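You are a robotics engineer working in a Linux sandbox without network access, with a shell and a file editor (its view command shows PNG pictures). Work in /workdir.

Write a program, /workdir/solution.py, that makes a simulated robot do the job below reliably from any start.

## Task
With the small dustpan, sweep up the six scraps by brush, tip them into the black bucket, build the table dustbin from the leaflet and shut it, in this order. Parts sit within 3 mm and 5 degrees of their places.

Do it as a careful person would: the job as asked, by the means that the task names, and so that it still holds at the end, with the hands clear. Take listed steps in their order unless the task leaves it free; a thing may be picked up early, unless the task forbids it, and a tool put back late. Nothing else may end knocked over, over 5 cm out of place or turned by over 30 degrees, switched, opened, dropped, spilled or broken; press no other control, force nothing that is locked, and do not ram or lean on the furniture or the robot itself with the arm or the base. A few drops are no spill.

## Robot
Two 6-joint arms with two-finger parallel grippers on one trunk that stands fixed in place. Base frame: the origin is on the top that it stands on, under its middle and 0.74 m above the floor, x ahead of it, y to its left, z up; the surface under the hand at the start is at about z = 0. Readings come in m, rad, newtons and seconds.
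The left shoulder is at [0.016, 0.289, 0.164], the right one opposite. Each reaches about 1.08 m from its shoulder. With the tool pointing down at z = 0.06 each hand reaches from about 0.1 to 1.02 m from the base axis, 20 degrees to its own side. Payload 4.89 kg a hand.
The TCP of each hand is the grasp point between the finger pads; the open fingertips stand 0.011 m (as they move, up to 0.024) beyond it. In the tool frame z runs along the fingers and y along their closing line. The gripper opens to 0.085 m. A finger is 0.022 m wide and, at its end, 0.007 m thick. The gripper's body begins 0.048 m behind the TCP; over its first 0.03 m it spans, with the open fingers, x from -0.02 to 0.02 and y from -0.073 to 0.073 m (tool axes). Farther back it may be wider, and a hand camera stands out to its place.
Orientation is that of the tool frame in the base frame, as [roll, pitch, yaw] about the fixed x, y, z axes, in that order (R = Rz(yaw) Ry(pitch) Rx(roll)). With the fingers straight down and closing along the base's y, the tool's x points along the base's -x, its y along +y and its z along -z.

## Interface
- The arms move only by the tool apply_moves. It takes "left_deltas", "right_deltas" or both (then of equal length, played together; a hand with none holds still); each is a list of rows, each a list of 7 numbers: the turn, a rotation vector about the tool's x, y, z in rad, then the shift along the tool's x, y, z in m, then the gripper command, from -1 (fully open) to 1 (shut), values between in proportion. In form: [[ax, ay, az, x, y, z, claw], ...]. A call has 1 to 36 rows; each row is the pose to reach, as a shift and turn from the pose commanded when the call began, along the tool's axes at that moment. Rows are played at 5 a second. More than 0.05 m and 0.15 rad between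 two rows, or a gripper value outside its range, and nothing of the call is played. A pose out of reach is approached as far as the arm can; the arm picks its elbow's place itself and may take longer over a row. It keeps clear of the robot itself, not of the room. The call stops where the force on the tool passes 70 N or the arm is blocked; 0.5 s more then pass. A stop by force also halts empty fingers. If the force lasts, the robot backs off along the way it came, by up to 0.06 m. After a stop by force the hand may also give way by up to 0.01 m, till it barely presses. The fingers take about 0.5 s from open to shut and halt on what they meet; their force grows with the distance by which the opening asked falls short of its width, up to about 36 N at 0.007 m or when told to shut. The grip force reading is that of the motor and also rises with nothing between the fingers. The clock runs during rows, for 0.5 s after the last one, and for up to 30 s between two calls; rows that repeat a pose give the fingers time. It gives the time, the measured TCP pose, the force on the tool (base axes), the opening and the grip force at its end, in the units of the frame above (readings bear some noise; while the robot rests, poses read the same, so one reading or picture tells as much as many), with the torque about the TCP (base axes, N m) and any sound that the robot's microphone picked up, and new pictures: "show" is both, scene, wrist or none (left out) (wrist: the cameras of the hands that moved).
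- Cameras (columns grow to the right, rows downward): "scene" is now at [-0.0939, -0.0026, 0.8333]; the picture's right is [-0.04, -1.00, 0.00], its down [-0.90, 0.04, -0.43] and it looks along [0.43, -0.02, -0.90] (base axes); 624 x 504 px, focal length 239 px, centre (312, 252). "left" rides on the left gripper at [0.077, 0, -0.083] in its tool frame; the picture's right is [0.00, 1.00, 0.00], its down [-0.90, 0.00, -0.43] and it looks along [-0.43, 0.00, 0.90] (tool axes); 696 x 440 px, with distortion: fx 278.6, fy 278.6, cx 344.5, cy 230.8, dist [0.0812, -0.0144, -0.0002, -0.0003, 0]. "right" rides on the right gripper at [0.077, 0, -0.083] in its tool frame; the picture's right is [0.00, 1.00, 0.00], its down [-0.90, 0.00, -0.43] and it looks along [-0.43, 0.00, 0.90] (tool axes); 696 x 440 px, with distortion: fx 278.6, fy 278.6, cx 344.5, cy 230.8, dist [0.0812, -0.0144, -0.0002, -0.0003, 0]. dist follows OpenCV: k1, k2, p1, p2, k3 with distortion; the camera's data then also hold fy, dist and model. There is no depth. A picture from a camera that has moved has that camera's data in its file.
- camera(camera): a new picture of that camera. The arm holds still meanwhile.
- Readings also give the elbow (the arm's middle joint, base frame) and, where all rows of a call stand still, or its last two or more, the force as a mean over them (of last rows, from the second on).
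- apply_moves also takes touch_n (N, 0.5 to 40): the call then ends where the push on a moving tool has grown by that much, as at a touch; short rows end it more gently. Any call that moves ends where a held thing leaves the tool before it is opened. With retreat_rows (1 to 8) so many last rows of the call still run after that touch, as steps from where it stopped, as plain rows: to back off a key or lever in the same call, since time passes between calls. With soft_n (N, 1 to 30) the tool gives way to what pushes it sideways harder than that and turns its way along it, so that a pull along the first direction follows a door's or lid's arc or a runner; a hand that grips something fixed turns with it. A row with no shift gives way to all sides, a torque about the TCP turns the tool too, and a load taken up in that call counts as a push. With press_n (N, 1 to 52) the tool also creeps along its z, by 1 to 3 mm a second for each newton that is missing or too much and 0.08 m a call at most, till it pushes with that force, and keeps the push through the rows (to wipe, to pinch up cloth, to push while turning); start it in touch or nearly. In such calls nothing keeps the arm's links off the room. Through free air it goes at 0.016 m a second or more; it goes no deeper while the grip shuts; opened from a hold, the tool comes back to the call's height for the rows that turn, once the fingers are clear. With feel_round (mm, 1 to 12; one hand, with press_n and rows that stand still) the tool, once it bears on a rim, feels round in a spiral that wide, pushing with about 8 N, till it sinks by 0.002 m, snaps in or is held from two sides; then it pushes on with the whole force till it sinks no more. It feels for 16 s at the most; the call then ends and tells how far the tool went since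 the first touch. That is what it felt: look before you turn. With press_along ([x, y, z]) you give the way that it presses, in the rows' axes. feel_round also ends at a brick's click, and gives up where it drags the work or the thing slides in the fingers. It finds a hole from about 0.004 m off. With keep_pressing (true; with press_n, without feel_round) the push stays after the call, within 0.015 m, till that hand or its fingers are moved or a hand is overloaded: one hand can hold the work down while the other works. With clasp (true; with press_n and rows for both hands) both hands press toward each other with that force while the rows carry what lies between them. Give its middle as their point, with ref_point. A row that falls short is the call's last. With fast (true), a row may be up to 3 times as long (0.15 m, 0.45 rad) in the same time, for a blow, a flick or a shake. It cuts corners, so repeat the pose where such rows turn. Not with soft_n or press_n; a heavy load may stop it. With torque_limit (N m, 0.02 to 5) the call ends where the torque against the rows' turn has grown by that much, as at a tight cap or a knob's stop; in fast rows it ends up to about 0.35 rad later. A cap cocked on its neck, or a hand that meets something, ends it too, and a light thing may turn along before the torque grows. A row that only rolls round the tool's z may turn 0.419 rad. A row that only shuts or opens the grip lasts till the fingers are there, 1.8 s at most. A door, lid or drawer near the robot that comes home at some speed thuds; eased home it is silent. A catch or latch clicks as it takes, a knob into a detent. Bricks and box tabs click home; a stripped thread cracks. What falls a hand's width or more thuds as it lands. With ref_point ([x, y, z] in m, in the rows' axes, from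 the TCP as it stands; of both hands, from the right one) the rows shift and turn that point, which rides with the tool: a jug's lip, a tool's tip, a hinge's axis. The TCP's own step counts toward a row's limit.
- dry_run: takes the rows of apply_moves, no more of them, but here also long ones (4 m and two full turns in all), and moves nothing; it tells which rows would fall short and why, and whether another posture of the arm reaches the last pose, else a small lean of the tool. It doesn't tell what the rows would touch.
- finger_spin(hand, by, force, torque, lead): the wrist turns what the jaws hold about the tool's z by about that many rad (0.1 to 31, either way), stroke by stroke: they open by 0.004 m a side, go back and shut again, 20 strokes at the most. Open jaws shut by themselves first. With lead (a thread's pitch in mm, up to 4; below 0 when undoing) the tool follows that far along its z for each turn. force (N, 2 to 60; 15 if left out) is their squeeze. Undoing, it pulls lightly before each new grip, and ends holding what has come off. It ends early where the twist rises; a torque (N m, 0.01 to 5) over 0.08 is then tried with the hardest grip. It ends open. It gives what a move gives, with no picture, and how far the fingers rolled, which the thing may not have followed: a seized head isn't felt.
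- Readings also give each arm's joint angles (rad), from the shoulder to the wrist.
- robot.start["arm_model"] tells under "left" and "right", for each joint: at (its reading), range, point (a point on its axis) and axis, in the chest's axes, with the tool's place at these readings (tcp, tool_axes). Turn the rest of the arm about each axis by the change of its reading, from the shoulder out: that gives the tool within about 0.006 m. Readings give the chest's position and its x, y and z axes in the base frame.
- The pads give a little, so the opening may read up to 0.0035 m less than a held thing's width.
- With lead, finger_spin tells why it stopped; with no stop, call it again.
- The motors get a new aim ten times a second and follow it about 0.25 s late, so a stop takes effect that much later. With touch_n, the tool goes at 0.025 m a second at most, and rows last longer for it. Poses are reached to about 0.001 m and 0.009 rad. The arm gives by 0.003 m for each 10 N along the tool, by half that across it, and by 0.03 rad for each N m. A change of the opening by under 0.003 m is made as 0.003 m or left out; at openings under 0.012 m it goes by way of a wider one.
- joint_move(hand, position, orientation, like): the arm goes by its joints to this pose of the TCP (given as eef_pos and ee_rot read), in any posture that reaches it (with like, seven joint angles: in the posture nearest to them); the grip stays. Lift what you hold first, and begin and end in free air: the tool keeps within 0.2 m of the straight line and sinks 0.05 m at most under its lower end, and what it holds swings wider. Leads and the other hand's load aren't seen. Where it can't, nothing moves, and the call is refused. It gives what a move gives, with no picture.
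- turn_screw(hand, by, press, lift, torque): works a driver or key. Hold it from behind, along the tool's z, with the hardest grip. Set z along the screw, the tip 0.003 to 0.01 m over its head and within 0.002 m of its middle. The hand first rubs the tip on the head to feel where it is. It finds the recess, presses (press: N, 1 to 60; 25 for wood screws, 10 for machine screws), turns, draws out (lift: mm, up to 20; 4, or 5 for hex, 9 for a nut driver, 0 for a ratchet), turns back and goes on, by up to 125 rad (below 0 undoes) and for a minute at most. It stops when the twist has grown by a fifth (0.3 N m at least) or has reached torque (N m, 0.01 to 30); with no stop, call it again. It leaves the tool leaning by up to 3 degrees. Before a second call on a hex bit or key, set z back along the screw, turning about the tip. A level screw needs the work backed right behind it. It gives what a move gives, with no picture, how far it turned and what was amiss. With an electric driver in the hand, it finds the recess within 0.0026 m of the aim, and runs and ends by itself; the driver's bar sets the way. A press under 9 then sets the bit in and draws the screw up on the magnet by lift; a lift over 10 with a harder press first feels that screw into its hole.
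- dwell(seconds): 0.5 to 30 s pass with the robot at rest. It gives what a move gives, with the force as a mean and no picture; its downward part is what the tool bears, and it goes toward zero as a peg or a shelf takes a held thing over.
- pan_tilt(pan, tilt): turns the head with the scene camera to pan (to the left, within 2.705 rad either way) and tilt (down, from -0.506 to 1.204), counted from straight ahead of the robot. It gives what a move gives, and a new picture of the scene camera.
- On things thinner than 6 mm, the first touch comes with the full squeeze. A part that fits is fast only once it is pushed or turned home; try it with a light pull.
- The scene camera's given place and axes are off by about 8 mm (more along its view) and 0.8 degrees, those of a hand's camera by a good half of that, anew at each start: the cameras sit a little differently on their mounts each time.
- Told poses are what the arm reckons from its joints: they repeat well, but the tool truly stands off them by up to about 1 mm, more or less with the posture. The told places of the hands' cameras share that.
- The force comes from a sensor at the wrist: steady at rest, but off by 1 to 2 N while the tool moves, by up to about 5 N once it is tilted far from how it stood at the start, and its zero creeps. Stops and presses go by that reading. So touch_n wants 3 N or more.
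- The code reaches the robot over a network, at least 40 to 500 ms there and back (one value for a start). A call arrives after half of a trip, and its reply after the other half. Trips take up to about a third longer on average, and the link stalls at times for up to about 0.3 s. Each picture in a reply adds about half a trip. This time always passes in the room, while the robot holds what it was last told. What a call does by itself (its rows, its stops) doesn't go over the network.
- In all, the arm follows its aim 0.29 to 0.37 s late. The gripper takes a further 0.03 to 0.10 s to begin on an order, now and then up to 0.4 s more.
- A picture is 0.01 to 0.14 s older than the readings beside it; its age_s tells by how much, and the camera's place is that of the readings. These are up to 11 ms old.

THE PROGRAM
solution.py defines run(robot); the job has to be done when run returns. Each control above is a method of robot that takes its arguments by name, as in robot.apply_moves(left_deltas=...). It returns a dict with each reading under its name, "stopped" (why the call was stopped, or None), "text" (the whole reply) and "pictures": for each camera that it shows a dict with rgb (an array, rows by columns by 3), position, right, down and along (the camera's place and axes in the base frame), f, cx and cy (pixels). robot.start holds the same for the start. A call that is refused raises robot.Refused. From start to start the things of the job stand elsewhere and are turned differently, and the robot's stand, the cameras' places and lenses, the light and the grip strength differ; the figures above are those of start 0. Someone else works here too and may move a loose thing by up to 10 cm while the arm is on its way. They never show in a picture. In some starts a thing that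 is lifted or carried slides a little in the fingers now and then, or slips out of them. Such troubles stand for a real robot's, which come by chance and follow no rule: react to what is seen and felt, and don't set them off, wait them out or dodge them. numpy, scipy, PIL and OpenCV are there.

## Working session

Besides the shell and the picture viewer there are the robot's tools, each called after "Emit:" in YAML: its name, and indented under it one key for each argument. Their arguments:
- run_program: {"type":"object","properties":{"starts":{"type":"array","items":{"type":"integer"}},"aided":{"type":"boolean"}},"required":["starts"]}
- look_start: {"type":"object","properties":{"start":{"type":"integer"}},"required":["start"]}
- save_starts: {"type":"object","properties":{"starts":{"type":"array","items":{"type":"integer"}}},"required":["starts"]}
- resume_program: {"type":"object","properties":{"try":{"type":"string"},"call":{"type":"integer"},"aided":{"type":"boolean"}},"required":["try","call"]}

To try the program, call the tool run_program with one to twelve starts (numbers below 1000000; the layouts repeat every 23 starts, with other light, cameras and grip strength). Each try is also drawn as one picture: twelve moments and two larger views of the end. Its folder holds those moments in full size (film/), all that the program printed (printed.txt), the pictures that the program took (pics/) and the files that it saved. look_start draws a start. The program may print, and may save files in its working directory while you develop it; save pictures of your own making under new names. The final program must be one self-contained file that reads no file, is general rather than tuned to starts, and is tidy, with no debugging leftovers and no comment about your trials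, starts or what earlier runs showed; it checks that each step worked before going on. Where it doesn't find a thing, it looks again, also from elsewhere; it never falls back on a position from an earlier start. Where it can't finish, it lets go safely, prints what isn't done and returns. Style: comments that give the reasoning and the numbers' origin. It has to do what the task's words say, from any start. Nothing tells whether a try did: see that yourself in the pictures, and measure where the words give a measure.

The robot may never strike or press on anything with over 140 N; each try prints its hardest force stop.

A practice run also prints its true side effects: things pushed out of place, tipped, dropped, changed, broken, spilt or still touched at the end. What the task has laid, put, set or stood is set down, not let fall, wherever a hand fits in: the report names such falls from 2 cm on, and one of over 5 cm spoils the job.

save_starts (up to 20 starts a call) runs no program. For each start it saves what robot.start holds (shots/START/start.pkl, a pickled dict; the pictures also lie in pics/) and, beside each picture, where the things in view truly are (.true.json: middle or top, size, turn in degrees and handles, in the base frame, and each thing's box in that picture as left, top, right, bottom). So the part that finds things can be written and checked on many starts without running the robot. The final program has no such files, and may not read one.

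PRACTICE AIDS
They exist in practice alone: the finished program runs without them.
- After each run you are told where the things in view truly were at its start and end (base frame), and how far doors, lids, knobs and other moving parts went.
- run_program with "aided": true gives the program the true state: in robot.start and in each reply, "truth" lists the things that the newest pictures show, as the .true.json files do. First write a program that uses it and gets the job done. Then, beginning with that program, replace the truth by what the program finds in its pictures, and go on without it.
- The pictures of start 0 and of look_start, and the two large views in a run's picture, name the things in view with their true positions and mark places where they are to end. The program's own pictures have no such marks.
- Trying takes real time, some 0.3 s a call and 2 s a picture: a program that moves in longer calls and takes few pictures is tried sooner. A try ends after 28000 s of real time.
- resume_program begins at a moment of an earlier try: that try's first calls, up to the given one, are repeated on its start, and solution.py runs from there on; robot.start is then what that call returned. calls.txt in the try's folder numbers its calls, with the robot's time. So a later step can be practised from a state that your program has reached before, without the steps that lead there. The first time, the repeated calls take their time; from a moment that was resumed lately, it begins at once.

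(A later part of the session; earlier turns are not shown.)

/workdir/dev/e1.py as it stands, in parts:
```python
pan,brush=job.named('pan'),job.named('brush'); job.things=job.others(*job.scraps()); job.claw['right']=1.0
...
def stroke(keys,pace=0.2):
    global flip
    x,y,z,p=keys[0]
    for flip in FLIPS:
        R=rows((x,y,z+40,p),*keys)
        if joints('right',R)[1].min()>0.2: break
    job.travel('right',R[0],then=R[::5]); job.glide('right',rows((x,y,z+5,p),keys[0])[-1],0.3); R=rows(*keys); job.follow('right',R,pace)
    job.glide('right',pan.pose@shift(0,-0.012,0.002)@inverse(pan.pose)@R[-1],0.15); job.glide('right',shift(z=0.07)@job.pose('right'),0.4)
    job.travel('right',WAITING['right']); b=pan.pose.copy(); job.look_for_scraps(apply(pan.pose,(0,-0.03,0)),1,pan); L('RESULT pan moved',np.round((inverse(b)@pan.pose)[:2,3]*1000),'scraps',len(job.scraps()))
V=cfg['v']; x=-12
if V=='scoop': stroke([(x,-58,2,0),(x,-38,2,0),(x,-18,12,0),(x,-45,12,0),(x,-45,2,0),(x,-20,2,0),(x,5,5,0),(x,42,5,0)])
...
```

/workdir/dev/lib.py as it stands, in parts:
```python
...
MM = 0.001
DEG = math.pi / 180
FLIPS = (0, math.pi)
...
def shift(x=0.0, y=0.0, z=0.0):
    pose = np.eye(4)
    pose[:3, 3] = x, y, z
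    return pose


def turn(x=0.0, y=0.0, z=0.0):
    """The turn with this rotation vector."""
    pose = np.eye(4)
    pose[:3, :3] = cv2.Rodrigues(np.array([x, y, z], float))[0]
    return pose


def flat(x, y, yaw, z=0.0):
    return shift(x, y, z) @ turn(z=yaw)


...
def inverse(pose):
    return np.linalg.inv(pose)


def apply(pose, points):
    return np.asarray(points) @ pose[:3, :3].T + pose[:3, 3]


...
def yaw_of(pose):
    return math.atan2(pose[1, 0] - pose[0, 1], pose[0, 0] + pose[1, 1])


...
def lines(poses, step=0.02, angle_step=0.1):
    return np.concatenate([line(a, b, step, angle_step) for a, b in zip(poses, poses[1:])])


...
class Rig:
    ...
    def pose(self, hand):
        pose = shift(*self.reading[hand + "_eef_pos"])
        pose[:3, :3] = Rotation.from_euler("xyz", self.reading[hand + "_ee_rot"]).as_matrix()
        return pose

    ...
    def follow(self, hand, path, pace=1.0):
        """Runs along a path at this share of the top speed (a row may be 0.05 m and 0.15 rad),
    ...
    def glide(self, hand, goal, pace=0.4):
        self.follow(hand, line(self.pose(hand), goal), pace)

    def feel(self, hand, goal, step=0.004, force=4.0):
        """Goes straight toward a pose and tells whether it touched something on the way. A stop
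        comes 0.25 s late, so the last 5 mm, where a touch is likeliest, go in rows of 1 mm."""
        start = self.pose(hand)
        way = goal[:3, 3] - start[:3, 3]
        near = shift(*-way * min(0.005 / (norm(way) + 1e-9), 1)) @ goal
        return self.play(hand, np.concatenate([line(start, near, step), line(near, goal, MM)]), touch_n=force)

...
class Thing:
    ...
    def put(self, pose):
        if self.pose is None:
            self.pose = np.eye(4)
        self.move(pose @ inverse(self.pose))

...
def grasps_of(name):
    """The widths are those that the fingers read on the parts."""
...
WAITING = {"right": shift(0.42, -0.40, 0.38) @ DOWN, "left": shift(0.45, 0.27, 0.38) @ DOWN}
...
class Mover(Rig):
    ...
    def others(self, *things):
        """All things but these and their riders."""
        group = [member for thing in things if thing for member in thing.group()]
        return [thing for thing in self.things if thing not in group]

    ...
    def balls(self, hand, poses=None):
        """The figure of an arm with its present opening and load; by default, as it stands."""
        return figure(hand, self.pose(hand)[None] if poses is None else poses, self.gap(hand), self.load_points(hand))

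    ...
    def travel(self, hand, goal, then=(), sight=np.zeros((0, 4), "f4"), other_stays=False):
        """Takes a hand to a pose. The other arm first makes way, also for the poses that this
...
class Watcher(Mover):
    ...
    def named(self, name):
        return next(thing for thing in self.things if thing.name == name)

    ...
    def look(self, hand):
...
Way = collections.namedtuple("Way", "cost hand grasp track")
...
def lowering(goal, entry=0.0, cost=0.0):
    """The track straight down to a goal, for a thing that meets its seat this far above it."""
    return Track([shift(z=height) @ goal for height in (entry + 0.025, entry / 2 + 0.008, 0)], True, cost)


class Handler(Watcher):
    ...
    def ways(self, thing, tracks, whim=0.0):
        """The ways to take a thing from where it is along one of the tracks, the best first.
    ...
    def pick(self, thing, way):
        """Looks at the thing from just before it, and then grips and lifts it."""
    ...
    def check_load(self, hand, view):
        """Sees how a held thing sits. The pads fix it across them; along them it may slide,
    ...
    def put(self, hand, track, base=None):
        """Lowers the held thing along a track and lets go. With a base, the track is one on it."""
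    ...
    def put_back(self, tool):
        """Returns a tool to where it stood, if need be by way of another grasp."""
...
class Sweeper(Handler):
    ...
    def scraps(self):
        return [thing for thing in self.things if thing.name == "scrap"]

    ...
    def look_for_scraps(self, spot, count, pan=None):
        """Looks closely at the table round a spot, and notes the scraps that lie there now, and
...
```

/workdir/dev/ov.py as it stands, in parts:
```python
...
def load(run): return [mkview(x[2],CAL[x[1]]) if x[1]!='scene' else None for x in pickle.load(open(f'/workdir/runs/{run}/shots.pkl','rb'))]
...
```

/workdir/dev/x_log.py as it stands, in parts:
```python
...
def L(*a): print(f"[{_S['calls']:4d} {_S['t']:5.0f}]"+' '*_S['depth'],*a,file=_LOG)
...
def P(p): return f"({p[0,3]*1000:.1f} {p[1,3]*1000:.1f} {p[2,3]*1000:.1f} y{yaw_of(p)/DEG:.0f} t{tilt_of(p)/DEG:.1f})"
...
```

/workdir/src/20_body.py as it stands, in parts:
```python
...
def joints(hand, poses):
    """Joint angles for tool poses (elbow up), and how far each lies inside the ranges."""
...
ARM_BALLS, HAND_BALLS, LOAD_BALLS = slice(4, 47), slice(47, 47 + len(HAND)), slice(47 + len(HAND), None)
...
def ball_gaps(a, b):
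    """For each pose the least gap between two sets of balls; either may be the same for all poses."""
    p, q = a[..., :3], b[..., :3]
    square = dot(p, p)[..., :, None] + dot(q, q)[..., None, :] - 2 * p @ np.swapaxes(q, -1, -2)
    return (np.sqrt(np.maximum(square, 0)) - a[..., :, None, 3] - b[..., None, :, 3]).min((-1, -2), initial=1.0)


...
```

```bash
cd /workdir; python3 - <<'EOF'
p='/workdir/dev/e1.py'; s=open(p).read()
s=s.replace("""b=pan.pose.copy(); job.look_for_scraps(apply(pan.pose,(0,-0.03,0)),1,pan); L('RESULT pan moved',np.round((inverse(b)@pan.pose)[:2,3]*1000),'scraps',len(job.scraps()))""",
"""b=pan.pose.copy(); job.look('right'); job.glide('right',shift(-0.05,0,-0.1)@job.pose('right')@turn(z=0),1); job.look('right')
    t=[t for t in _S['truth'] if t['name']=='small dustpan'][0]; pan.put(flat(*t['centre'][:2],t['yaw']*DEG)@shift(0,-0.0855)); d=(inverse(b)@pan.pose)[:2,3]
    S=[np.round(apply(inverse(pan.pose),t['centre'])*1000) for t in _S['truth'] if 'crumb' in t['name'] or 'wrapper' in t['name']]
    L('RESULT',V,'pan moved',np.round(d*1000),S); return d[1]<0.02""")
s=s[:s.index("V=cfg['v']")]+"""x=-20
for V in cfg['v']:
    if V=='tilt': ok=stroke([(x,-62,9,20),(x,-20,9,20),(x,5,12,20),(x,25,9,10),(x,42,5,0)])
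    if V=='fast': ok=stroke([(x+8,-110,2,0),(x+8,-20,2,0),(x+8,5,5,0),(x+8,42,5,0)],1.0)
    if V=='zig': ok=stroke([(x,-58,2,0),(x,-40,2,0),(x+14,-34,2,0),(x+2,-28,2,0),(x+14,-22,2,0),(x+8,-16,2.5,0),(x+20,-10,3,0),(x+14,5,5,0),(x+14,42,5,0)])
    if ok: break
"""
s=s.replace("[(x,-62,9,20),(x,-20,9,20),(x,5,12,20),(x,25,9,10),(x,42,5,0)]","[(x+8,-62,11,20),(x+8,-20,11,20),(x+8,5,14,20),(x+8,25,10,10),(x+8,42,5,0)]")
open(p,'w').write(s)
EOF
echo '{"snap":"/workdir/runs/025_start5/snap1.pkl","exp":"/workdir/dev/e1.py","v":["zig","fast","tilt"]}' > dev/cfg.json
```

```text
(no output)
```

Emit:
resume_program:
  try: "026_start5"
  call: 178
  aided: true

```text
start 5: the program ran to its end; ended at 566 s after 38 calls; force stops 0; side effects: desk brush is still touched; picture: runs/028_start5/film.png
truly, at the start (base frame, m): small dustpan middle [0.195, -0.226, 0.02], turned -93.0 degrees; black bucket middle [0.323, 0.497, 0.057], turned 112.0 degrees; bin plinth middle [0.241, 0.092, 0.011], turned -156.0 degrees; small bag roll middle [0.534, -0.17, 0.013], turned -54.0 degrees; small bag roll middle [0.403, -0.121, 0.013], turned -145.0 degrees; charcoal pod middle [0.37, -0.044, 0.012], turned -15.0 degrees; liner hoop middle [0.41, 0.241, 0.006], turned -101.0 degrees; bin shell middle [0.238, 0.296, 0.069], turned -86.0 degrees; lid collar middle [0.563, 0.449, 0.018], turned 6.0 degrees; brush comb middle [0.356, 0.071, 0.011], turned -105.0 degrees; brush hook middle [0.381, 0.011, 0.012], turned 40.0 degrees; label clip middle [0.453, 0.072, 0.009], turned -20.0 degrees; table bin lid middle [0.556, 0.518, 0.085], turned to 96.0 degrees (shut 0.0, open 96.0); leaflet middle [0.614, 0.118, 0.133], turned -90.0 degrees; hand brush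 middle [0.435, -0.192, 0.042], turned -10.0 degrees; bristles middle [0.436, -0.184, 0.015], turned to -0.0 degrees (shut -45.0, open 45.0)
truly, at the end (base frame, m): small dustpan middle [0.352, -0.459, 0.02], turned 174.0 degrees; black bucket middle [0.541, -0.38, 0.057], turned 157.0 degrees; bin plinth middle [0.241, 0.092, 0.011], turned -156.0 degrees; small bag roll middle [0.534, -0.17, 0.013], turned -54.0 degrees; small bag roll middle [0.403, -0.121, 0.013], turned -145.0 degrees; charcoal pod middle [0.37, -0.044, 0.012], turned -15.0 degrees; liner hoop middle [0.41, 0.241, 0.006], turned -101.0 degrees; bin shell middle [0.239, 0.296, 0.069], turned -86.0 degrees; lid collar middle [0.563, 0.449, 0.018], turned 6.0 degrees; brush comb middle [0.356, 0.071, 0.011], turned -105.0 degrees; brush hook middle [0.381, 0.011, 0.012], turned 40.0 degrees; label clip middle [0.453, 0.072, 0.009], turned -20.0 degrees; hand brush middle [0.37, -0.401, 0.267], turned 0.0 degrees; bristles middle [0.37, -0.392, 0.24], turned to -0.1 degrees (shut -45.0, open 45.0); bristles middle [0.37, -0.409, 0.24], turned to 0.1 degrees (shut -45.0, open 45.0); milk sweet wrapper middle [0.364, -0.431, 0.01], turned -68.0 degrees
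truly, parts that move: table bin lid turns from 0 (shut) to 96 (open) degrees: 96 at the start, 96 to 96 on the way, 96 at the end; bristles turns from -45 (shut) to 45 (open) degrees: -0 at the start, -0 to -0 on the way, -0 at the end; bristles turns from -45 (shut) to 45 (open) degrees: -0 at the start, -0 to -0 on the way, -0 at the end; bristles turns from -45 (shut) to 45 (open) degrees: -0 at the start, -0 to -0 on the way, -0 at the end; bristles turns from -45 (shut) to 45 (open) degrees: -0 at the start, -0 to -0 on the way, -0 at the end; bristles turns from -45 (shut) to 45 (open) degrees: -0 at the start, -0 to -0 on the way, -0 at the end; bristles turns from -45 (shut) to 45 (open) degrees: -0 at the start, -0 to -0 on the way, -0 at the end; bristles turns from -45 (shut) to 45 (open) degrees: -0 at the start, -0 to -0 on the way, -0 at the end
```

```bash
cd /workdir; ./lg | cut -c1-300
```

```text
[  52     0] fu brush pic16 0.52/123 d[ 0.6  0.7 -3.1] 0.4deg (-168.4 -611.8 441.1 y30 t0.4)  | true-mid [-1. -1. 18.] y30.0 t0
[  67   520] RESULT zig pan moved [-0. 59.] [array([-25.,  74.,  11.]), array([ 3., 76.,  5.])]
[  78   542] RESULT fast pan moved [-5. 62.] [array([-20.,  70.,   9.]), array([-9., 57., 10.])]
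[  89   566] RESULT tilt pan moved [-0. 19.] [array([-9., 56., 10.]), array([-20.,   6.,   8.])]
```

```bash
cd /workdir; cat > dev/e2.py <<'EOF'
pan,brush=job.named('pan'),job.named('brush'); job.things=job.others(*job.scraps()); job.claw['right']=1.0
pan.put(flat(0.3308,-0.2377,-162*DEG)); job.named('bucket').put(flat(0.540,-0.380,157*DEG))
g=[g for g in grasps_of('brush') if abs(g.pose[2,3]-0.055)<0.001 and g.pose[2,2]<-0.999][0]
job.load['right'],job.hold['right'],job.grasp['right']=brush,inverse(g.pose),g; brush.put(job.pose('right')@job.hold['right']); job.check_load('right',job.look('right'))
job.homes[brush]=flat(0.4353,-0.1916,170*DEG); job.put_back(brush)
w=[w for w in job.ways(brush,[lowering(pan.pose@shift(0,-0.05,0.002))]) if w.hand=='left'][0]; job.pick(brush,w); job.travel('left',WAITING['left']@shift(0.1,-0.2,0.1))
G=[g for g in grasps_of('pan') if g.width>0.01 and abs(g.pose[1,2]+0.707)<0.01 and g.pose[2,0]>0 and g.pose[1,3]>0.135]
g=G[0]; job.pick(pan,Way(0,'right',g,lowering(pan.pose))); job.feel('right',shift(z=-0.026)@job.pose('right'),0.002,3); job.look('right'); L('pan',P(pan.pose)); pan.put(flat(*pan.pose[:2,3],yaw_of(pan.pose)))
L('READY')
def rows(*keys):
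    return lines([pan.pose@shift(x*MM,y*MM,z*MM)@turn(z=flip)@inverse(job.hold['left']) for x,y,z in keys],0.004)
x=-12
for k in range(3):
    keys=[(x,-62,2),(x,-20,2),(x,5,5),(x,42,5)]
    for flip in FLIPS:
        R=rows((x,-62,40),*keys)
        if joints('left',R)[1].min()>0.1: break
    L('gap',ball_gaps(job.balls('left',R)[:,:LOAD_BALLS.start],job.balls('right')[0,:LOAD_BALLS.start]).min())
    job.travel('left',R[0],other_stays=True); job.check_load('left',job.look('left')); R=rows(*keys); job.glide('left',rows((x,-62,5),keys[0])[-1],0.3)
    for part in np.array_split(R,4): job.follow('left',part,0.2); L(np.round(job.reading['left_force'],1),np.round(job.reading['right_force'],1))
    job.glide('left',pan.pose@shift(0,-0.012,0.002)@inverse(pan.pose)@R[-1],0.15); job.glide('left',pan.pose@shift(0,-0.1,0.06)@inverse(pan.pose)@R[-1],0.4); job.look('right')
    S=[np.round(apply(inverse(pan.pose),t['centre'])*1000) for t in _S['truth'] if 'crumb' in t['name'] or 'wrapper' in t['name']]; L('RESULT',S)
    if len(S)>1 and min(s[1] for s in S)>25: break
EOF
echo '{"snap":"/workdir/runs/025_start5/snap1.pkl","exp":"/workdir/dev/e2.py"}' > dev/cfg.json
```

```text
(no output)
```

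Emit:
resume_program:
  try: "026_start5"
  call: 178
  aided: true

```text
start 5: the program ran to its end; ended at 608 s after 51 calls; force stops 0; side effects: desk brush is still touched; picture: runs/029_start5/film.png
truly, at the start (base frame, m): small dustpan middle [0.195, -0.226, 0.02], turned -93.0 degrees; black bucket middle [0.323, 0.497, 0.057], turned 112.0 degrees; bin plinth middle [0.241, 0.092, 0.011], turned -156.0 degrees; small bag roll middle [0.534, -0.17, 0.013], turned -54.0 degrees; small bag roll middle [0.403, -0.121, 0.013], turned -145.0 degrees; charcoal pod middle [0.37, -0.044, 0.012], turned -15.0 degrees; liner hoop middle [0.41, 0.241, 0.006], turned -101.0 degrees; bin shell middle [0.238, 0.296, 0.069], turned -86.0 degrees; lid collar middle [0.563, 0.449, 0.018], turned 6.0 degrees; brush comb middle [0.356, 0.071, 0.011], turned -105.0 degrees; brush hook middle [0.381, 0.011, 0.012], turned 40.0 degrees; label clip middle [0.453, 0.072, 0.009], turned -20.0 degrees; table bin lid middle [0.556, 0.518, 0.085], turned to 96.0 degrees (shut 0.0, open 96.0); leaflet middle [0.614, 0.118, 0.133], turned -90.0 degrees; hand brush middle [0.435, -0.192, 0.042], turned -10.0 degrees; bristles middle [0.436, -0.184, 0.015], turned to -0.0 degrees (shut -45.0, open 45.0)
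truly, at the end (base frame, m): small dustpan middle [0.356, -0.316, 0.02], turned -162.0 degrees; black bucket middle [0.541, -0.38, 0.057], turned 157.0 degrees; bin plinth middle [0.241, 0.092, 0.011], turned -156.0 degrees; small bag roll middle [0.534, -0.17, 0.013], turned -54.0 degrees; small bag roll middle [0.403, -0.121, 0.013], turned -145.0 degrees; charcoal pod middle [0.37, -0.044, 0.012], turned -15.0 degrees; liner hoop middle [0.41, 0.241, 0.006], turned -101.0 degrees; bin shell middle [0.239, 0.296, 0.069], turned -86.0 degrees; brush comb middle [0.356, 0.071, 0.011], turned -105.0 degrees; brush hook middle [0.381, 0.011, 0.012], turned 40.0 degrees; label clip middle [0.453, 0.072, 0.009], turned -20.0 degrees; hand brush middle [0.326, -0.18, 0.114], turned -163.0 degrees; bristles middle [0.324, -0.171, 0.087], turned to -0.1 degrees (shut -45.0, open 45.0); bristles middle [0.329, -0.187, 0.087], turned to 0.1 degrees (shut -45.0, open 45.0); foil crumb middle [0.352, -0.312, 0.005], turned 165.0 degrees; toffee wrapper middle [0.373, -0.3, 0.009], turned -143.0 degrees
truly, parts that move: table bin lid turns from 0 (shut) to 96 (open) degrees: 96 at the start, 96 to 96 on the way, 96 at the end; bristles turns from -45 (shut) to 45 (open) degrees: -0 at the start, -0 to -0 on the way, -0 at the end; bristles turns from -45 (shut) to 45 (open) degrees: -0 at the start, -0 to -0 on the way, -0 at the end; bristles turns from -45 (shut) to 45 (open) degrees: -0 at the start, -0 to -0 on the way, -0 at the end; bristles turns from -45 (shut) to 45 (open) degrees: -0 at the start, -0 to -0 on the way, -0 at the end; bristles turns from -45 (shut) to 45 (open) degrees: -0 at the start, -0 to -0 on the way, -0 at the end; bristles turns from -45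 (shut) to 45 (open) degrees: -0 at the start, -0 to -0 on the way, -0 at the end; bristles turns from -45 (shut) to 45 (open) degrees: -0 at the start, -0 to -0 on the way, -0 at the end
```

```bash
cd /workdir; ./lg | grep -v ' fu ' | cut -c1-300; ls runs/029*/pics | grep png | tr '\n' ' '
```

```text
[  52     0] put_back brush
[  52     0]  put right to(435.3 -191.6 0.0 y170 t0.0)
[  61   514]   feel right False left [-0.4 -0.3  0.2] F [ 0. -0. -0.]
[  64   518] pick brush <left w34 c0.97 at[ 0.  0. 55.] lean0>
[  73   542]  feel left False left [-0.3  0.1 -0.1] F [-0.  0.  1.]
[  74   544]  grip left 34.0
[  79   559] pick pan <right w18 c0.00 at[  0. 144.  41.] lean45>
[  85   572]  feel right False left [ 0.4  0.2 -0.2] F [-3. -1.  3.]
[  86   573]  grip right 18.0
[  89   580] feel right True left [ 0.   0.  -1.3] F [-2. -2.  3.]
[  90   580] pan (331.6 -237.0 3.1 y-162 t2.0)
[  90   580] READY
[  90   580] gap 0.02949822
[  96   596] [-0.8 -0.1 -0.1] [-2.5 -1.5  2.8]
[  97   598] [-0.8  1.2  0.5] [-2.3 -2.4  2.5]
[  98   600] [-0.4  0.1  0.1] [-2.5 -1.9  2.7]
[  99   602] [-1.4 -0.1 -0.2] [-1.3 -1.8  2.6]
[ 102   607] RESULT [array([ 3., 78.,  5.]), array([-20.,  72.,   8.])]
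217_left.png 218_right.png 226_right.png 231_right.png 239_left.png 244_left.png 252_right.png 257_right.png 259_right.png 263_left.png 272_right.png 
```

```bash
cd /workdir && ls && wc -l src/*.py && cat dev/cfg.json
```

```text
build.py
dev
layouts.py
lg
pics
plotlay.py
runs
shots
solution.py
src
start0
   117 src/10_geometry.py
   147 src/20_body.py
    91 src/30_rig.py
   113 src/40_shapes.py
    63 src/41_parts.py
   241 src/50_sight.py
    43 src/52_calibration.py
   212 src/54_search.py
    82 src/56_grasps.py
   181 src/60_mover.py
   182 src/62_watcher.py
   382 src/64_handler.py
   281 src/70_sweep.py
   226 src/80_build.py
    25 src/90_run.py
  2386 total
{"snap":"/workdir/runs/025_start5/snap1.pkl","exp":"/workdir/dev/e2.py"}
```

```bash
cd /workdir && cat src/00*.py src/10*.py src/20*.py src/30*.py
```

```text
import collections
import contextlib
import functools
import itertools
import math

import cv2
import numpy as np
from scipy import fft, ndimage, optimize
from scipy.spatial.transform import Rotation

HANDS = ("left", "right")
OTHER = {"left": "right", "right": "left"}
MM = 0.001
DEG = math.pi / 180
FLIPS = (0, math.pi)
RANDOM = np.random.default_rng(0)


class Trouble(Exception):
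    """A step did not work out; the text says what was seen or felt."""


class NoWay(Trouble):
    """No motion was found for a step, and none was begun."""


class Stuck(Exception):
    """Trying again would not help."""


# ---------------------------------------------------------------------------------------
# Geometry. A pose is a 4 x 4 matrix; lengths are in metres and angles in radians.
# ---------------------------------------------------------------------------------------

def shift(x=0.0, y=0.0, z=0.0):
    pose = np.eye(4)
    pose[:3, 3] = x, y, z
    return pose


def turn(x=0.0, y=0.0, z=0.0):
    """The turn with this rotation vector."""
    pose = np.eye(4)
    pose[:3, :3] = cv2.Rodrigues(np.array([x, y, z], float))[0]
    return pose


def flat(x, y, yaw, z=0.0):
    return shift(x, y, z) @ turn(z=yaw)


def nudge(six):
    """A small motion, given as a shift and a rotation vector."""
    return shift(*six[:3]) @ turn(*six[3:])


def inverse(pose):
    return np.linalg.inv(pose)


def apply(pose, points):
    return np.asarray(points) @ pose[:3, :3].T + pose[:3, 3]


def rotvec(pose):
    return Rotation.from_matrix(pose[..., :3, :3]).as_rotvec()


def yaw_of(pose):
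    return math.atan2(pose[1, 0] - pose[0, 1], pose[0, 0] + pose[1, 1])


def tilt_of(pose):
    return math.acos(np.clip(pose[2, 2], -1, 1))


def wrap(angle, period=2 * math.pi):
    return (angle + period / 2) % period - period / 2


def apart(a, b):
    """The distance and the angle between two poses."""
    return np.linalg.norm(a[:3, 3] - b[:3, 3]), np.linalg.norm(rotvec(inverse(a) @ b))


def line(a, b, step=0.02, angle_step=0.1):
    """Poses on the straight way from a (left out) to b."""
    distance, angle = apart(a, b)
    count = max(1, math.ceil(max(distance / step, angle / angle_step) - 1e-9))
    part = np.arange(1, count + 1)[:, None] / count
    poses = np.tile(np.eye(4), (count, 1, 1))
    poses[:, :3, :3] = a[:3, :3] @ Rotation.from_rotvec(part * rotvec(inverse(a) @ b)).as_matrix()
    poses[:, :3, 3] = a[:3, 3] + part * (b[:3, 3] - a[:3, 3])
    return poses


def raised(pose, height):
    """The pose, lifted to this height if it is lower."""
    return shift(z=max(height - pose[2, 3], 0)) @ pose


def lines(poses, step=0.02, angle_step=0.1):
    return np.concatenate([line(a, b, step, angle_step) for a, b in zip(poses, poses[1:])])


def dot(a, b):
    return (a * b).sum(-1)


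def norm(a):
    return np.sqrt(dot(a, a))


DOWN = np.diag([-1.0, 1.0, -1.0, 1.0])   # fingers down, closing along y, camera toward -x


# ---------------------------------------------------------------------------------------
# The robot's body. The link lengths are those of robot.start["arm_model"]; the left arm is
# the mirror image of the right one. The robot keeps clear only of itself, so the arms are
# modelled as chains of balls to keep them off the room and the things.
# ---------------------------------------------------------------------------------------

MIRROR = {"left": np.array([1.0, -1.0, 1.0]), "right": np.ones(3)}
SHOULDER = np.array([0.06, -0.42, 0.1638])
UPPER_ARM, FOREARM, SIDE_STEP, WRIST_LINK, HAND_LENGTH = 0.425, 0.392, 0.134, 0.1, 0.242
# Joint ranges less a reserve. The elbow is stopped by the upper arm at 2.78 rad, and both it
# and the fifth joint are kept off their stretched positions, where the arm is hard to steer.
JOINT_LOW = np.array([-2.9, -1.55, 0.45, -1.05, 0.35, -2.98])
JOINT_HIGH = np.array([2.9, 1.85, 2.75, 4.65, 2.79, 2.98])
FULL_GAP = 0.085
UP = np.array([0.0, 0.0, 1.0])


def tip_reach(gap):
    """How far the fingertips stand beyond the TCP. The fingers swing on 57 mm links, from
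    11 mm when open to 24 mm when shut."""
    return np.sqrt(0.0571 ** 2 - (gap / 2 - 0.0049) ** 2) - 0.0325


def joints(hand, poses):
    """Joint angles for tool poses (elbow up), and how far each lies inside the ranges."""
    x, z = poses[:, :3, 0] * MIRROR[hand], poses[:, :3, 2] * MIRROR[hand]
    wrist = poses[:, :3, 3] * MIRROR[hand] - HAND_LENGTH * z - SHOULDER
    radius = np.maximum(np.hypot(wrist[:, 0], wrist[:, 1]), SIDE_STEP)
    q1 = np.arctan2(wrist[:, 1], wrist[:, 0]) - np.arcsin(SIDE_STEP / radius)
    ahead = np.stack([np.cos(q1), np.sin(q1), 0 * q1], 1)
    inward = np.cross(UP, ahead)
    link = np.cross(z, inward)
    q5 = np.arctan2(norm(link), dot(z, inward))
    link /= norm(link)[:, None] + 1e-12
    out, high = dot(wrist - WRIST_LINK * link, ahead), (wrist - WRIST_LINK * link)[:, 2]
    cosine = (out ** 2 + high ** 2 - UPPER_ARM ** 2 - FOREARM ** 2) / (2 * UPPER_ARM * FOREARM)
    q3 = np.arccos(np.clip(cosine, -1, 1))
    q2 = np.arctan2(out, high) - np.arctan2(FOREARM * np.sin(q3), UPPER_ARM + FOREARM * np.cos(q3))
    q4 = q2 + q3 + np.arctan2(link[:, 2], dot(link, ahead))
    q6 = np.arctan2(-dot(x, np.cross(z, link)), -dot(x, link))
    angles = np.stack([q1, q2, q3, q4, q5, q6], 1)
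    reserve = np.minimum(angles - JOINT_LOW, JOINT_HIGH - angles).min(1)
    return angles, np.minimum(reserve, 10 * (radius - SIDE_STEP - 0.015))


def arm_balls(hand, poses, angles):
    """Centres (pose, ball, xyz) and radii of the balls round the arm's links, base first."""
    q1, q2, q3 = angles[:, :1], angles[:, 1:2], angles[:, 2:3]
    ahead = np.concatenate([np.cos(q1), np.sin(q1), 0 * q1], 1)
    inward = np.cross(UP, ahead)
    shoulder = SHOULDER + 0 * ahead
    elbow = shoulder + UPPER_ARM * (np.sin(q2) * ahead + np.cos(q2) * UP)
    joint4 = elbow + FOREARM * (np.sin(q2 + q3) * ahead + np.cos(q2 + q3) * UP)
    z = poses[:, :3, 2] * MIRROR[hand]
    wrist = poses[:, :3, 3] * MIRROR[hand] - HAND_LENGTH * z
    links = ((shoulder - 0.15 * UP, shoulder + 0.02 * UP, 0.064, 4),
             (shoulder + 0.05 * inward, shoulder + 0.158 * inward, 0.06, 5),
             (shoulder + 0.138 * inward, elbow + 0.138 * inward, 0.053, 11),
             (elbow + 0.02 * inward, elbow + 0.147 * inward, 0.058, 4),
             (elbow + 0.007 * inward, joint4 + 0.007 * inward, 0.042, 10),
             (joint4 - 0.013 * inward, joint4 + 0.127 * inward, 0.043, 4),
             (joint4 + SIDE_STEP * inward, wrist, 0.043, 3),
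             (wrist - 0.02 * z, wrist + 0.13 * z, 0.043, 6))
    centres = [a[:, None] + (b - a)[:, None] * np.linspace(0, 1, n)[:, None] for a, b, _, n in links]
    radii = np.concatenate([np.full(n, radius) for _, _, radius, n in links])
    return np.concatenate(centres, 1) * MIRROR[hand], radii


def finger_balls(side):
    """Rows as in HAND for one finger: its pad, 22 mm wide and 7 mm thick, and the links behind
    the pad, which bulge outward."""
    pad = [(x, 0.0035, 1, -back, 1, 0.0038) for back in (0.0035, 0.009, 0.015) for x in (-0.008, -0.003, 0.003, 0.008)]
    links = [(0.0055, 0.006, 1, -0.024, 1, 0.006), (0.0055, 0.007, 1, -0.034, 1, 0.007), (0.010, 0.009, 1, -0.046, 1, 0.009),
             (0.007, 0.023, 1, -0.052, 1, 0.009), (0.007, 0.043, 0.4, -0.062, 0.5, 0.012), (0.007, 0.054, 0, -0.102, 1.5, 0.014)]
    return np.concatenate([pad, links, np.array(links) * (-1, 1, 1, 1, 1, 1)]) * (1, side, side, 1, 1, 1)


# Balls round the gripper's body, its camera and its fingers, in the tool frame. A row holds x,
# y and its growth with half the gap, z and its growth with the fingertips' reach, and the radius.
HAND = np.concatenate([[(0, 0, 0, -0.098, 0, 0.036), (0, 0.026, 0, -0.088, 0, 0.024), (0, -0.026, 0, -0.088, 0, 0.024),
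                        (0.077, 0, 0, -0.095, 0, 0.026), (0.05, 0, 0, -0.112, 0, 0.022)], finger_balls(-1), finger_balls(1)])
NO_LOAD = np.zeros((0, 3))


def hand_balls(gaps):
    """The centres (gap, ball, xyz) of the hand's balls in the tool frame."""
    gaps = np.reshape(gaps, (-1, 1))
    return np.stack([HAND[:, 0] + 0 * gaps, HAND[:, 1] + HAND[:, 2] * gaps / 2, HAND[:, 3] + HAND[:, 4] * tip_reach(gaps)], -1)


def carried(poses, points):
    """Where points of the tool frame are (pose, point, xyz) at these poses."""
    return points @ poses[:, :3, :3].transpose(0, 2, 1) + poses[:, None, :3, 3]


def figure(hand, poses, gaps, load=NO_LOAD):
    """An arm with its hand and the points of its load, as balls (pose, ball, x y z radius)."""
    arm, radii = arm_balls(hand, poses, joints(hand, poses)[0])
    centres = np.concatenate([arm, carried(poses, hand_balls(gaps)), carried(poses, load)], 1)
    radii = np.concatenate([radii, HAND[:, 5], np.zeros(len(load))])
    return np.dstack([centres, np.broadcast_to(radii, centres.shape[:2])]).astype("f4")


# The parts of a figure.
COLUMN, LOWER_ARM, FOREARM_BALLS, WRIST_BALLS = slice(0, 4), slice(0, 20), slice(24, 31), slice(38, 47)
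ARM_BALLS, HAND_BALLS, LOAD_BALLS = slice(4, 47), slice(47, 47 + len(HAND)), slice(47 + len(HAND), None)
# The camera mast: its foot at the origin, and the pole 0.1 m behind that.
MAST = np.array([(0, 0, 0.01, 0.052), (0, 0, 0.05, 0.05), (-0.05, 0, 0.07, 0.035)]
                + [(-0.1, 0, z, 0.028) for z in np.arange(0.08, 0.85, 0.04)], "f4")


def from_feet(points):
    """How far points lie, seen from above, from the feet of the arms and of the mast."""
    feet = ((0.06, 0.42, 0.076), (0.06, -0.42, 0.076), (0, 0, 0.052))
    return np.min([norm(points[..., :2] - (x, y)) - radius for x, y, radius in feet], 0)


def ball_gaps(a, b):
    """For each pose the least gap between two sets of balls; either may be the same for all poses."""
    p, q = a[..., :3], b[..., :3]
    square = dot(p, p)[..., :, None] + dot(q, q)[..., None, :] - 2 * p @ np.swapaxes(q, -1, -2)
    return (np.sqrt(np.maximum(square, 0)) - a[..., :, None, 3] - b[..., None, :, 3]).min((-1, -2), initial=1.0)


def swing(hand, a, b, winding=0):
    """Poses from a (left out) to b, along which the base joint turns one way only, so that
    the low shoulder sweeps no farther than it does at the ends. The tool turns about the
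    vertical (winding adds full turns to that), which keeps a level load level."""
    ends = np.stack([a, b])
    q1 = joints(hand, ends)[0][:, 0]
    wrist = (ends[:, :3, 3] - HAND_LENGTH * ends[:, :3, 2]) * MIRROR[hand] - SHOULDER
    out = np.sqrt(np.maximum(dot(wrist[:, :2], wrist[:, :2]) - SIDE_STEP ** 2, 0))
    yaw = yaw_of(b @ inverse(a)) + 2 * math.pi * winding
    lean = rotvec(inverse(a) @ turn(z=-yaw) @ b)
    way = math.hypot(np.ptp(q1) * (out.max() + 0.1), norm(wrist[1] - wrist[0])) + HAND_LENGTH * norm(lean)
    count = max(2, math.ceil(max(way / 0.02, math.hypot(yaw, norm(lean)) / 0.05)))
    part = np.arange(1, count + 1) / count
    q, r, high = (v[0] + part * (v[1] - v[0]) for v in (q1, out, wrist[:, 2]))
    centre = np.stack([r * np.cos(q) - SIDE_STEP * np.sin(q), r * np.sin(q) + SIDE_STEP * np.cos(q), high], 1)
    poses = np.tile(np.eye(4), (count, 1, 1))
    poses[:, :3, :3] = (Rotation.from_rotvec(part[:, None] * yaw * UP).as_matrix() @ a[:3, :3]
                        @ Rotation.from_rotvec(part[:, None] * lean).as_matrix())
    poses[:, :3, 3] = (centre + SHOULDER) * MIRROR[hand] + HAND_LENGTH * poses[:, :3, 2]
    poses[-1] = b
    return poses


# ---------------------------------------------------------------------------------------
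# Driving the robot.
# ---------------------------------------------------------------------------------------

class Rig:
    """Moves the hands to poses in the base frame. Rows count from the pose commanded last,
    which is not told; the measured pose stands in for it, so that errors do not add up."""

    def __init__(self, robot):
        self.robot, self.reading = robot, robot.start
        self.claw = {hand: -1.0 for hand in HANDS}
        self.load = {hand: None for hand in HANDS}      # the thing that a hand holds
        self.hold = {hand: None for hand in HANDS}      # its pose in the tool frame
        self.heard = ""

    def pose(self, hand):
        pose = shift(*self.reading[hand + "_eef_pos"])
        pose[:3, :3] = Rotation.from_euler("xyz", self.reading[hand + "_ee_rot"]).as_matrix()
        return pose

    def gap(self, hand):
        return min(max(self.reading[hand + "_finger_gap"], 0.0), FULL_GAP)

    def send(self, steps, **options):
        """One call, with the steps that each hand is to make. Returns why it stopped, or None."""
        for hand, poses in steps.items():
            rows = np.column_stack([rotvec(poses), poses[:, :3, 3], np.full(len(poses), self.claw[hand])])
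            options[hand + "_deltas"] = rows.tolist()
        try:
            self.reading = self.robot.apply_moves(**options)
        except self.robot.Refused as refusal:
            raise Trouble(f"a move was refused: {refusal}") from refusal
        self.heard += " " + (self.reading.get("heard") or "")
        for hand, thing in self.load.items():
            if thing:
                thing.put(self.pose(hand) @ self.hold[hand])
        return self.reading["stopped"]

    def play(self, hand, poses, **options):
        """Plays one row a pose. Returns whether that ended at a touch which was felt for."""
        start = self.pose(hand)
        for first in range(0, len(poses), 36):
            rows = np.array(poses[first:first + 36])
            stopped = self.send({hand: inverse(start) @ rows}, **options)
            if stopped and "as much as was asked" in stopped:
                return True
            if stopped:
                raise Trouble(f"the {hand} hand {stopped}")
            # Poses are reached to 0.009 rad, which skews the far end of a long call by some mm.
            distance, angle = apart(self.pose(hand), rows[-1])
            if distance > 0.012 or angle > 0.05:
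                raise Trouble(f"the {hand} hand fell {distance:.3f} m and {angle:.2f} rad short")
            start = rows[-1]
        return False

    def follow(self, hand, path, pace=1.0):
        """Runs along a path at this share of the top speed (a row may be 0.05 m and 0.15 rad),
        with a soft start and stop. The last pose is repeated, since the arm lags by 0.37 s."""
        path = np.concatenate([self.pose(hand)[None], path])
        steps = inverse(path[:-1]) @ path[1:]
        cost = np.maximum(norm(steps[:, :3, 3]) / 0.047, norm(rotvec(steps)) / 0.14) / pace
        clock = np.concatenate([[0], np.cumsum(cost + 1e-9)])
        count = math.ceil(clock[-1]) + (2 if clock[-1] > 1.5 else 0)
        speed = np.minimum(1, np.minimum(np.arange(1, count + 1), np.arange(count, 0, -1)) / 2.5)
        rows = []
        for at in np.cumsum(speed) / speed.sum() * clock[-1]:
            i = min(np.searchsorted(clock, at, side="right") - 1, len(steps) - 1)
            part = (at - clock[i]) / (clock[i + 1] - clock[i])
            rows.append(path[i] @ nudge(part * np.concatenate([steps[i, :3, 3], rotvec(steps[i])])))
        self.play(hand, rows + rows[-1:])

    def glide(self, hand, goal, pace=0.4):
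        self.follow(hand, line(self.pose(hand), goal), pace)

    def feel(self, hand, goal, step=0.004, force=4.0):
        """Goes straight toward a pose and tells whether it touched something on the way. A stop
        comes 0.25 s late, so the last 5 mm, where a touch is likeliest, go in rows of 1 mm."""
        start = self.pose(hand)
        way = goal[:3, 3] - start[:3, 3]
        near = shift(*-way * min(0.005 / (norm(way) + 1e-9), 1)) @ goal
        return self.play(hand, np.concatenate([line(start, near, step), line(near, goal, MM)]), touch_n=force)

    def grip(self, hand, gap):
        """Asks for this opening, 0 being the hardest grip, and returns the one reached."""
        claw = float(np.clip(1 - 2 * gap / FULL_GAP, -1, 1))
        if claw != self.claw[hand]:
            self.claw[hand] = claw
            self.send({hand: np.tile(np.eye(4), (3, 1, 1))})
        return self.gap(hand)

cat: 'src/00*.py': No such file or directory
```

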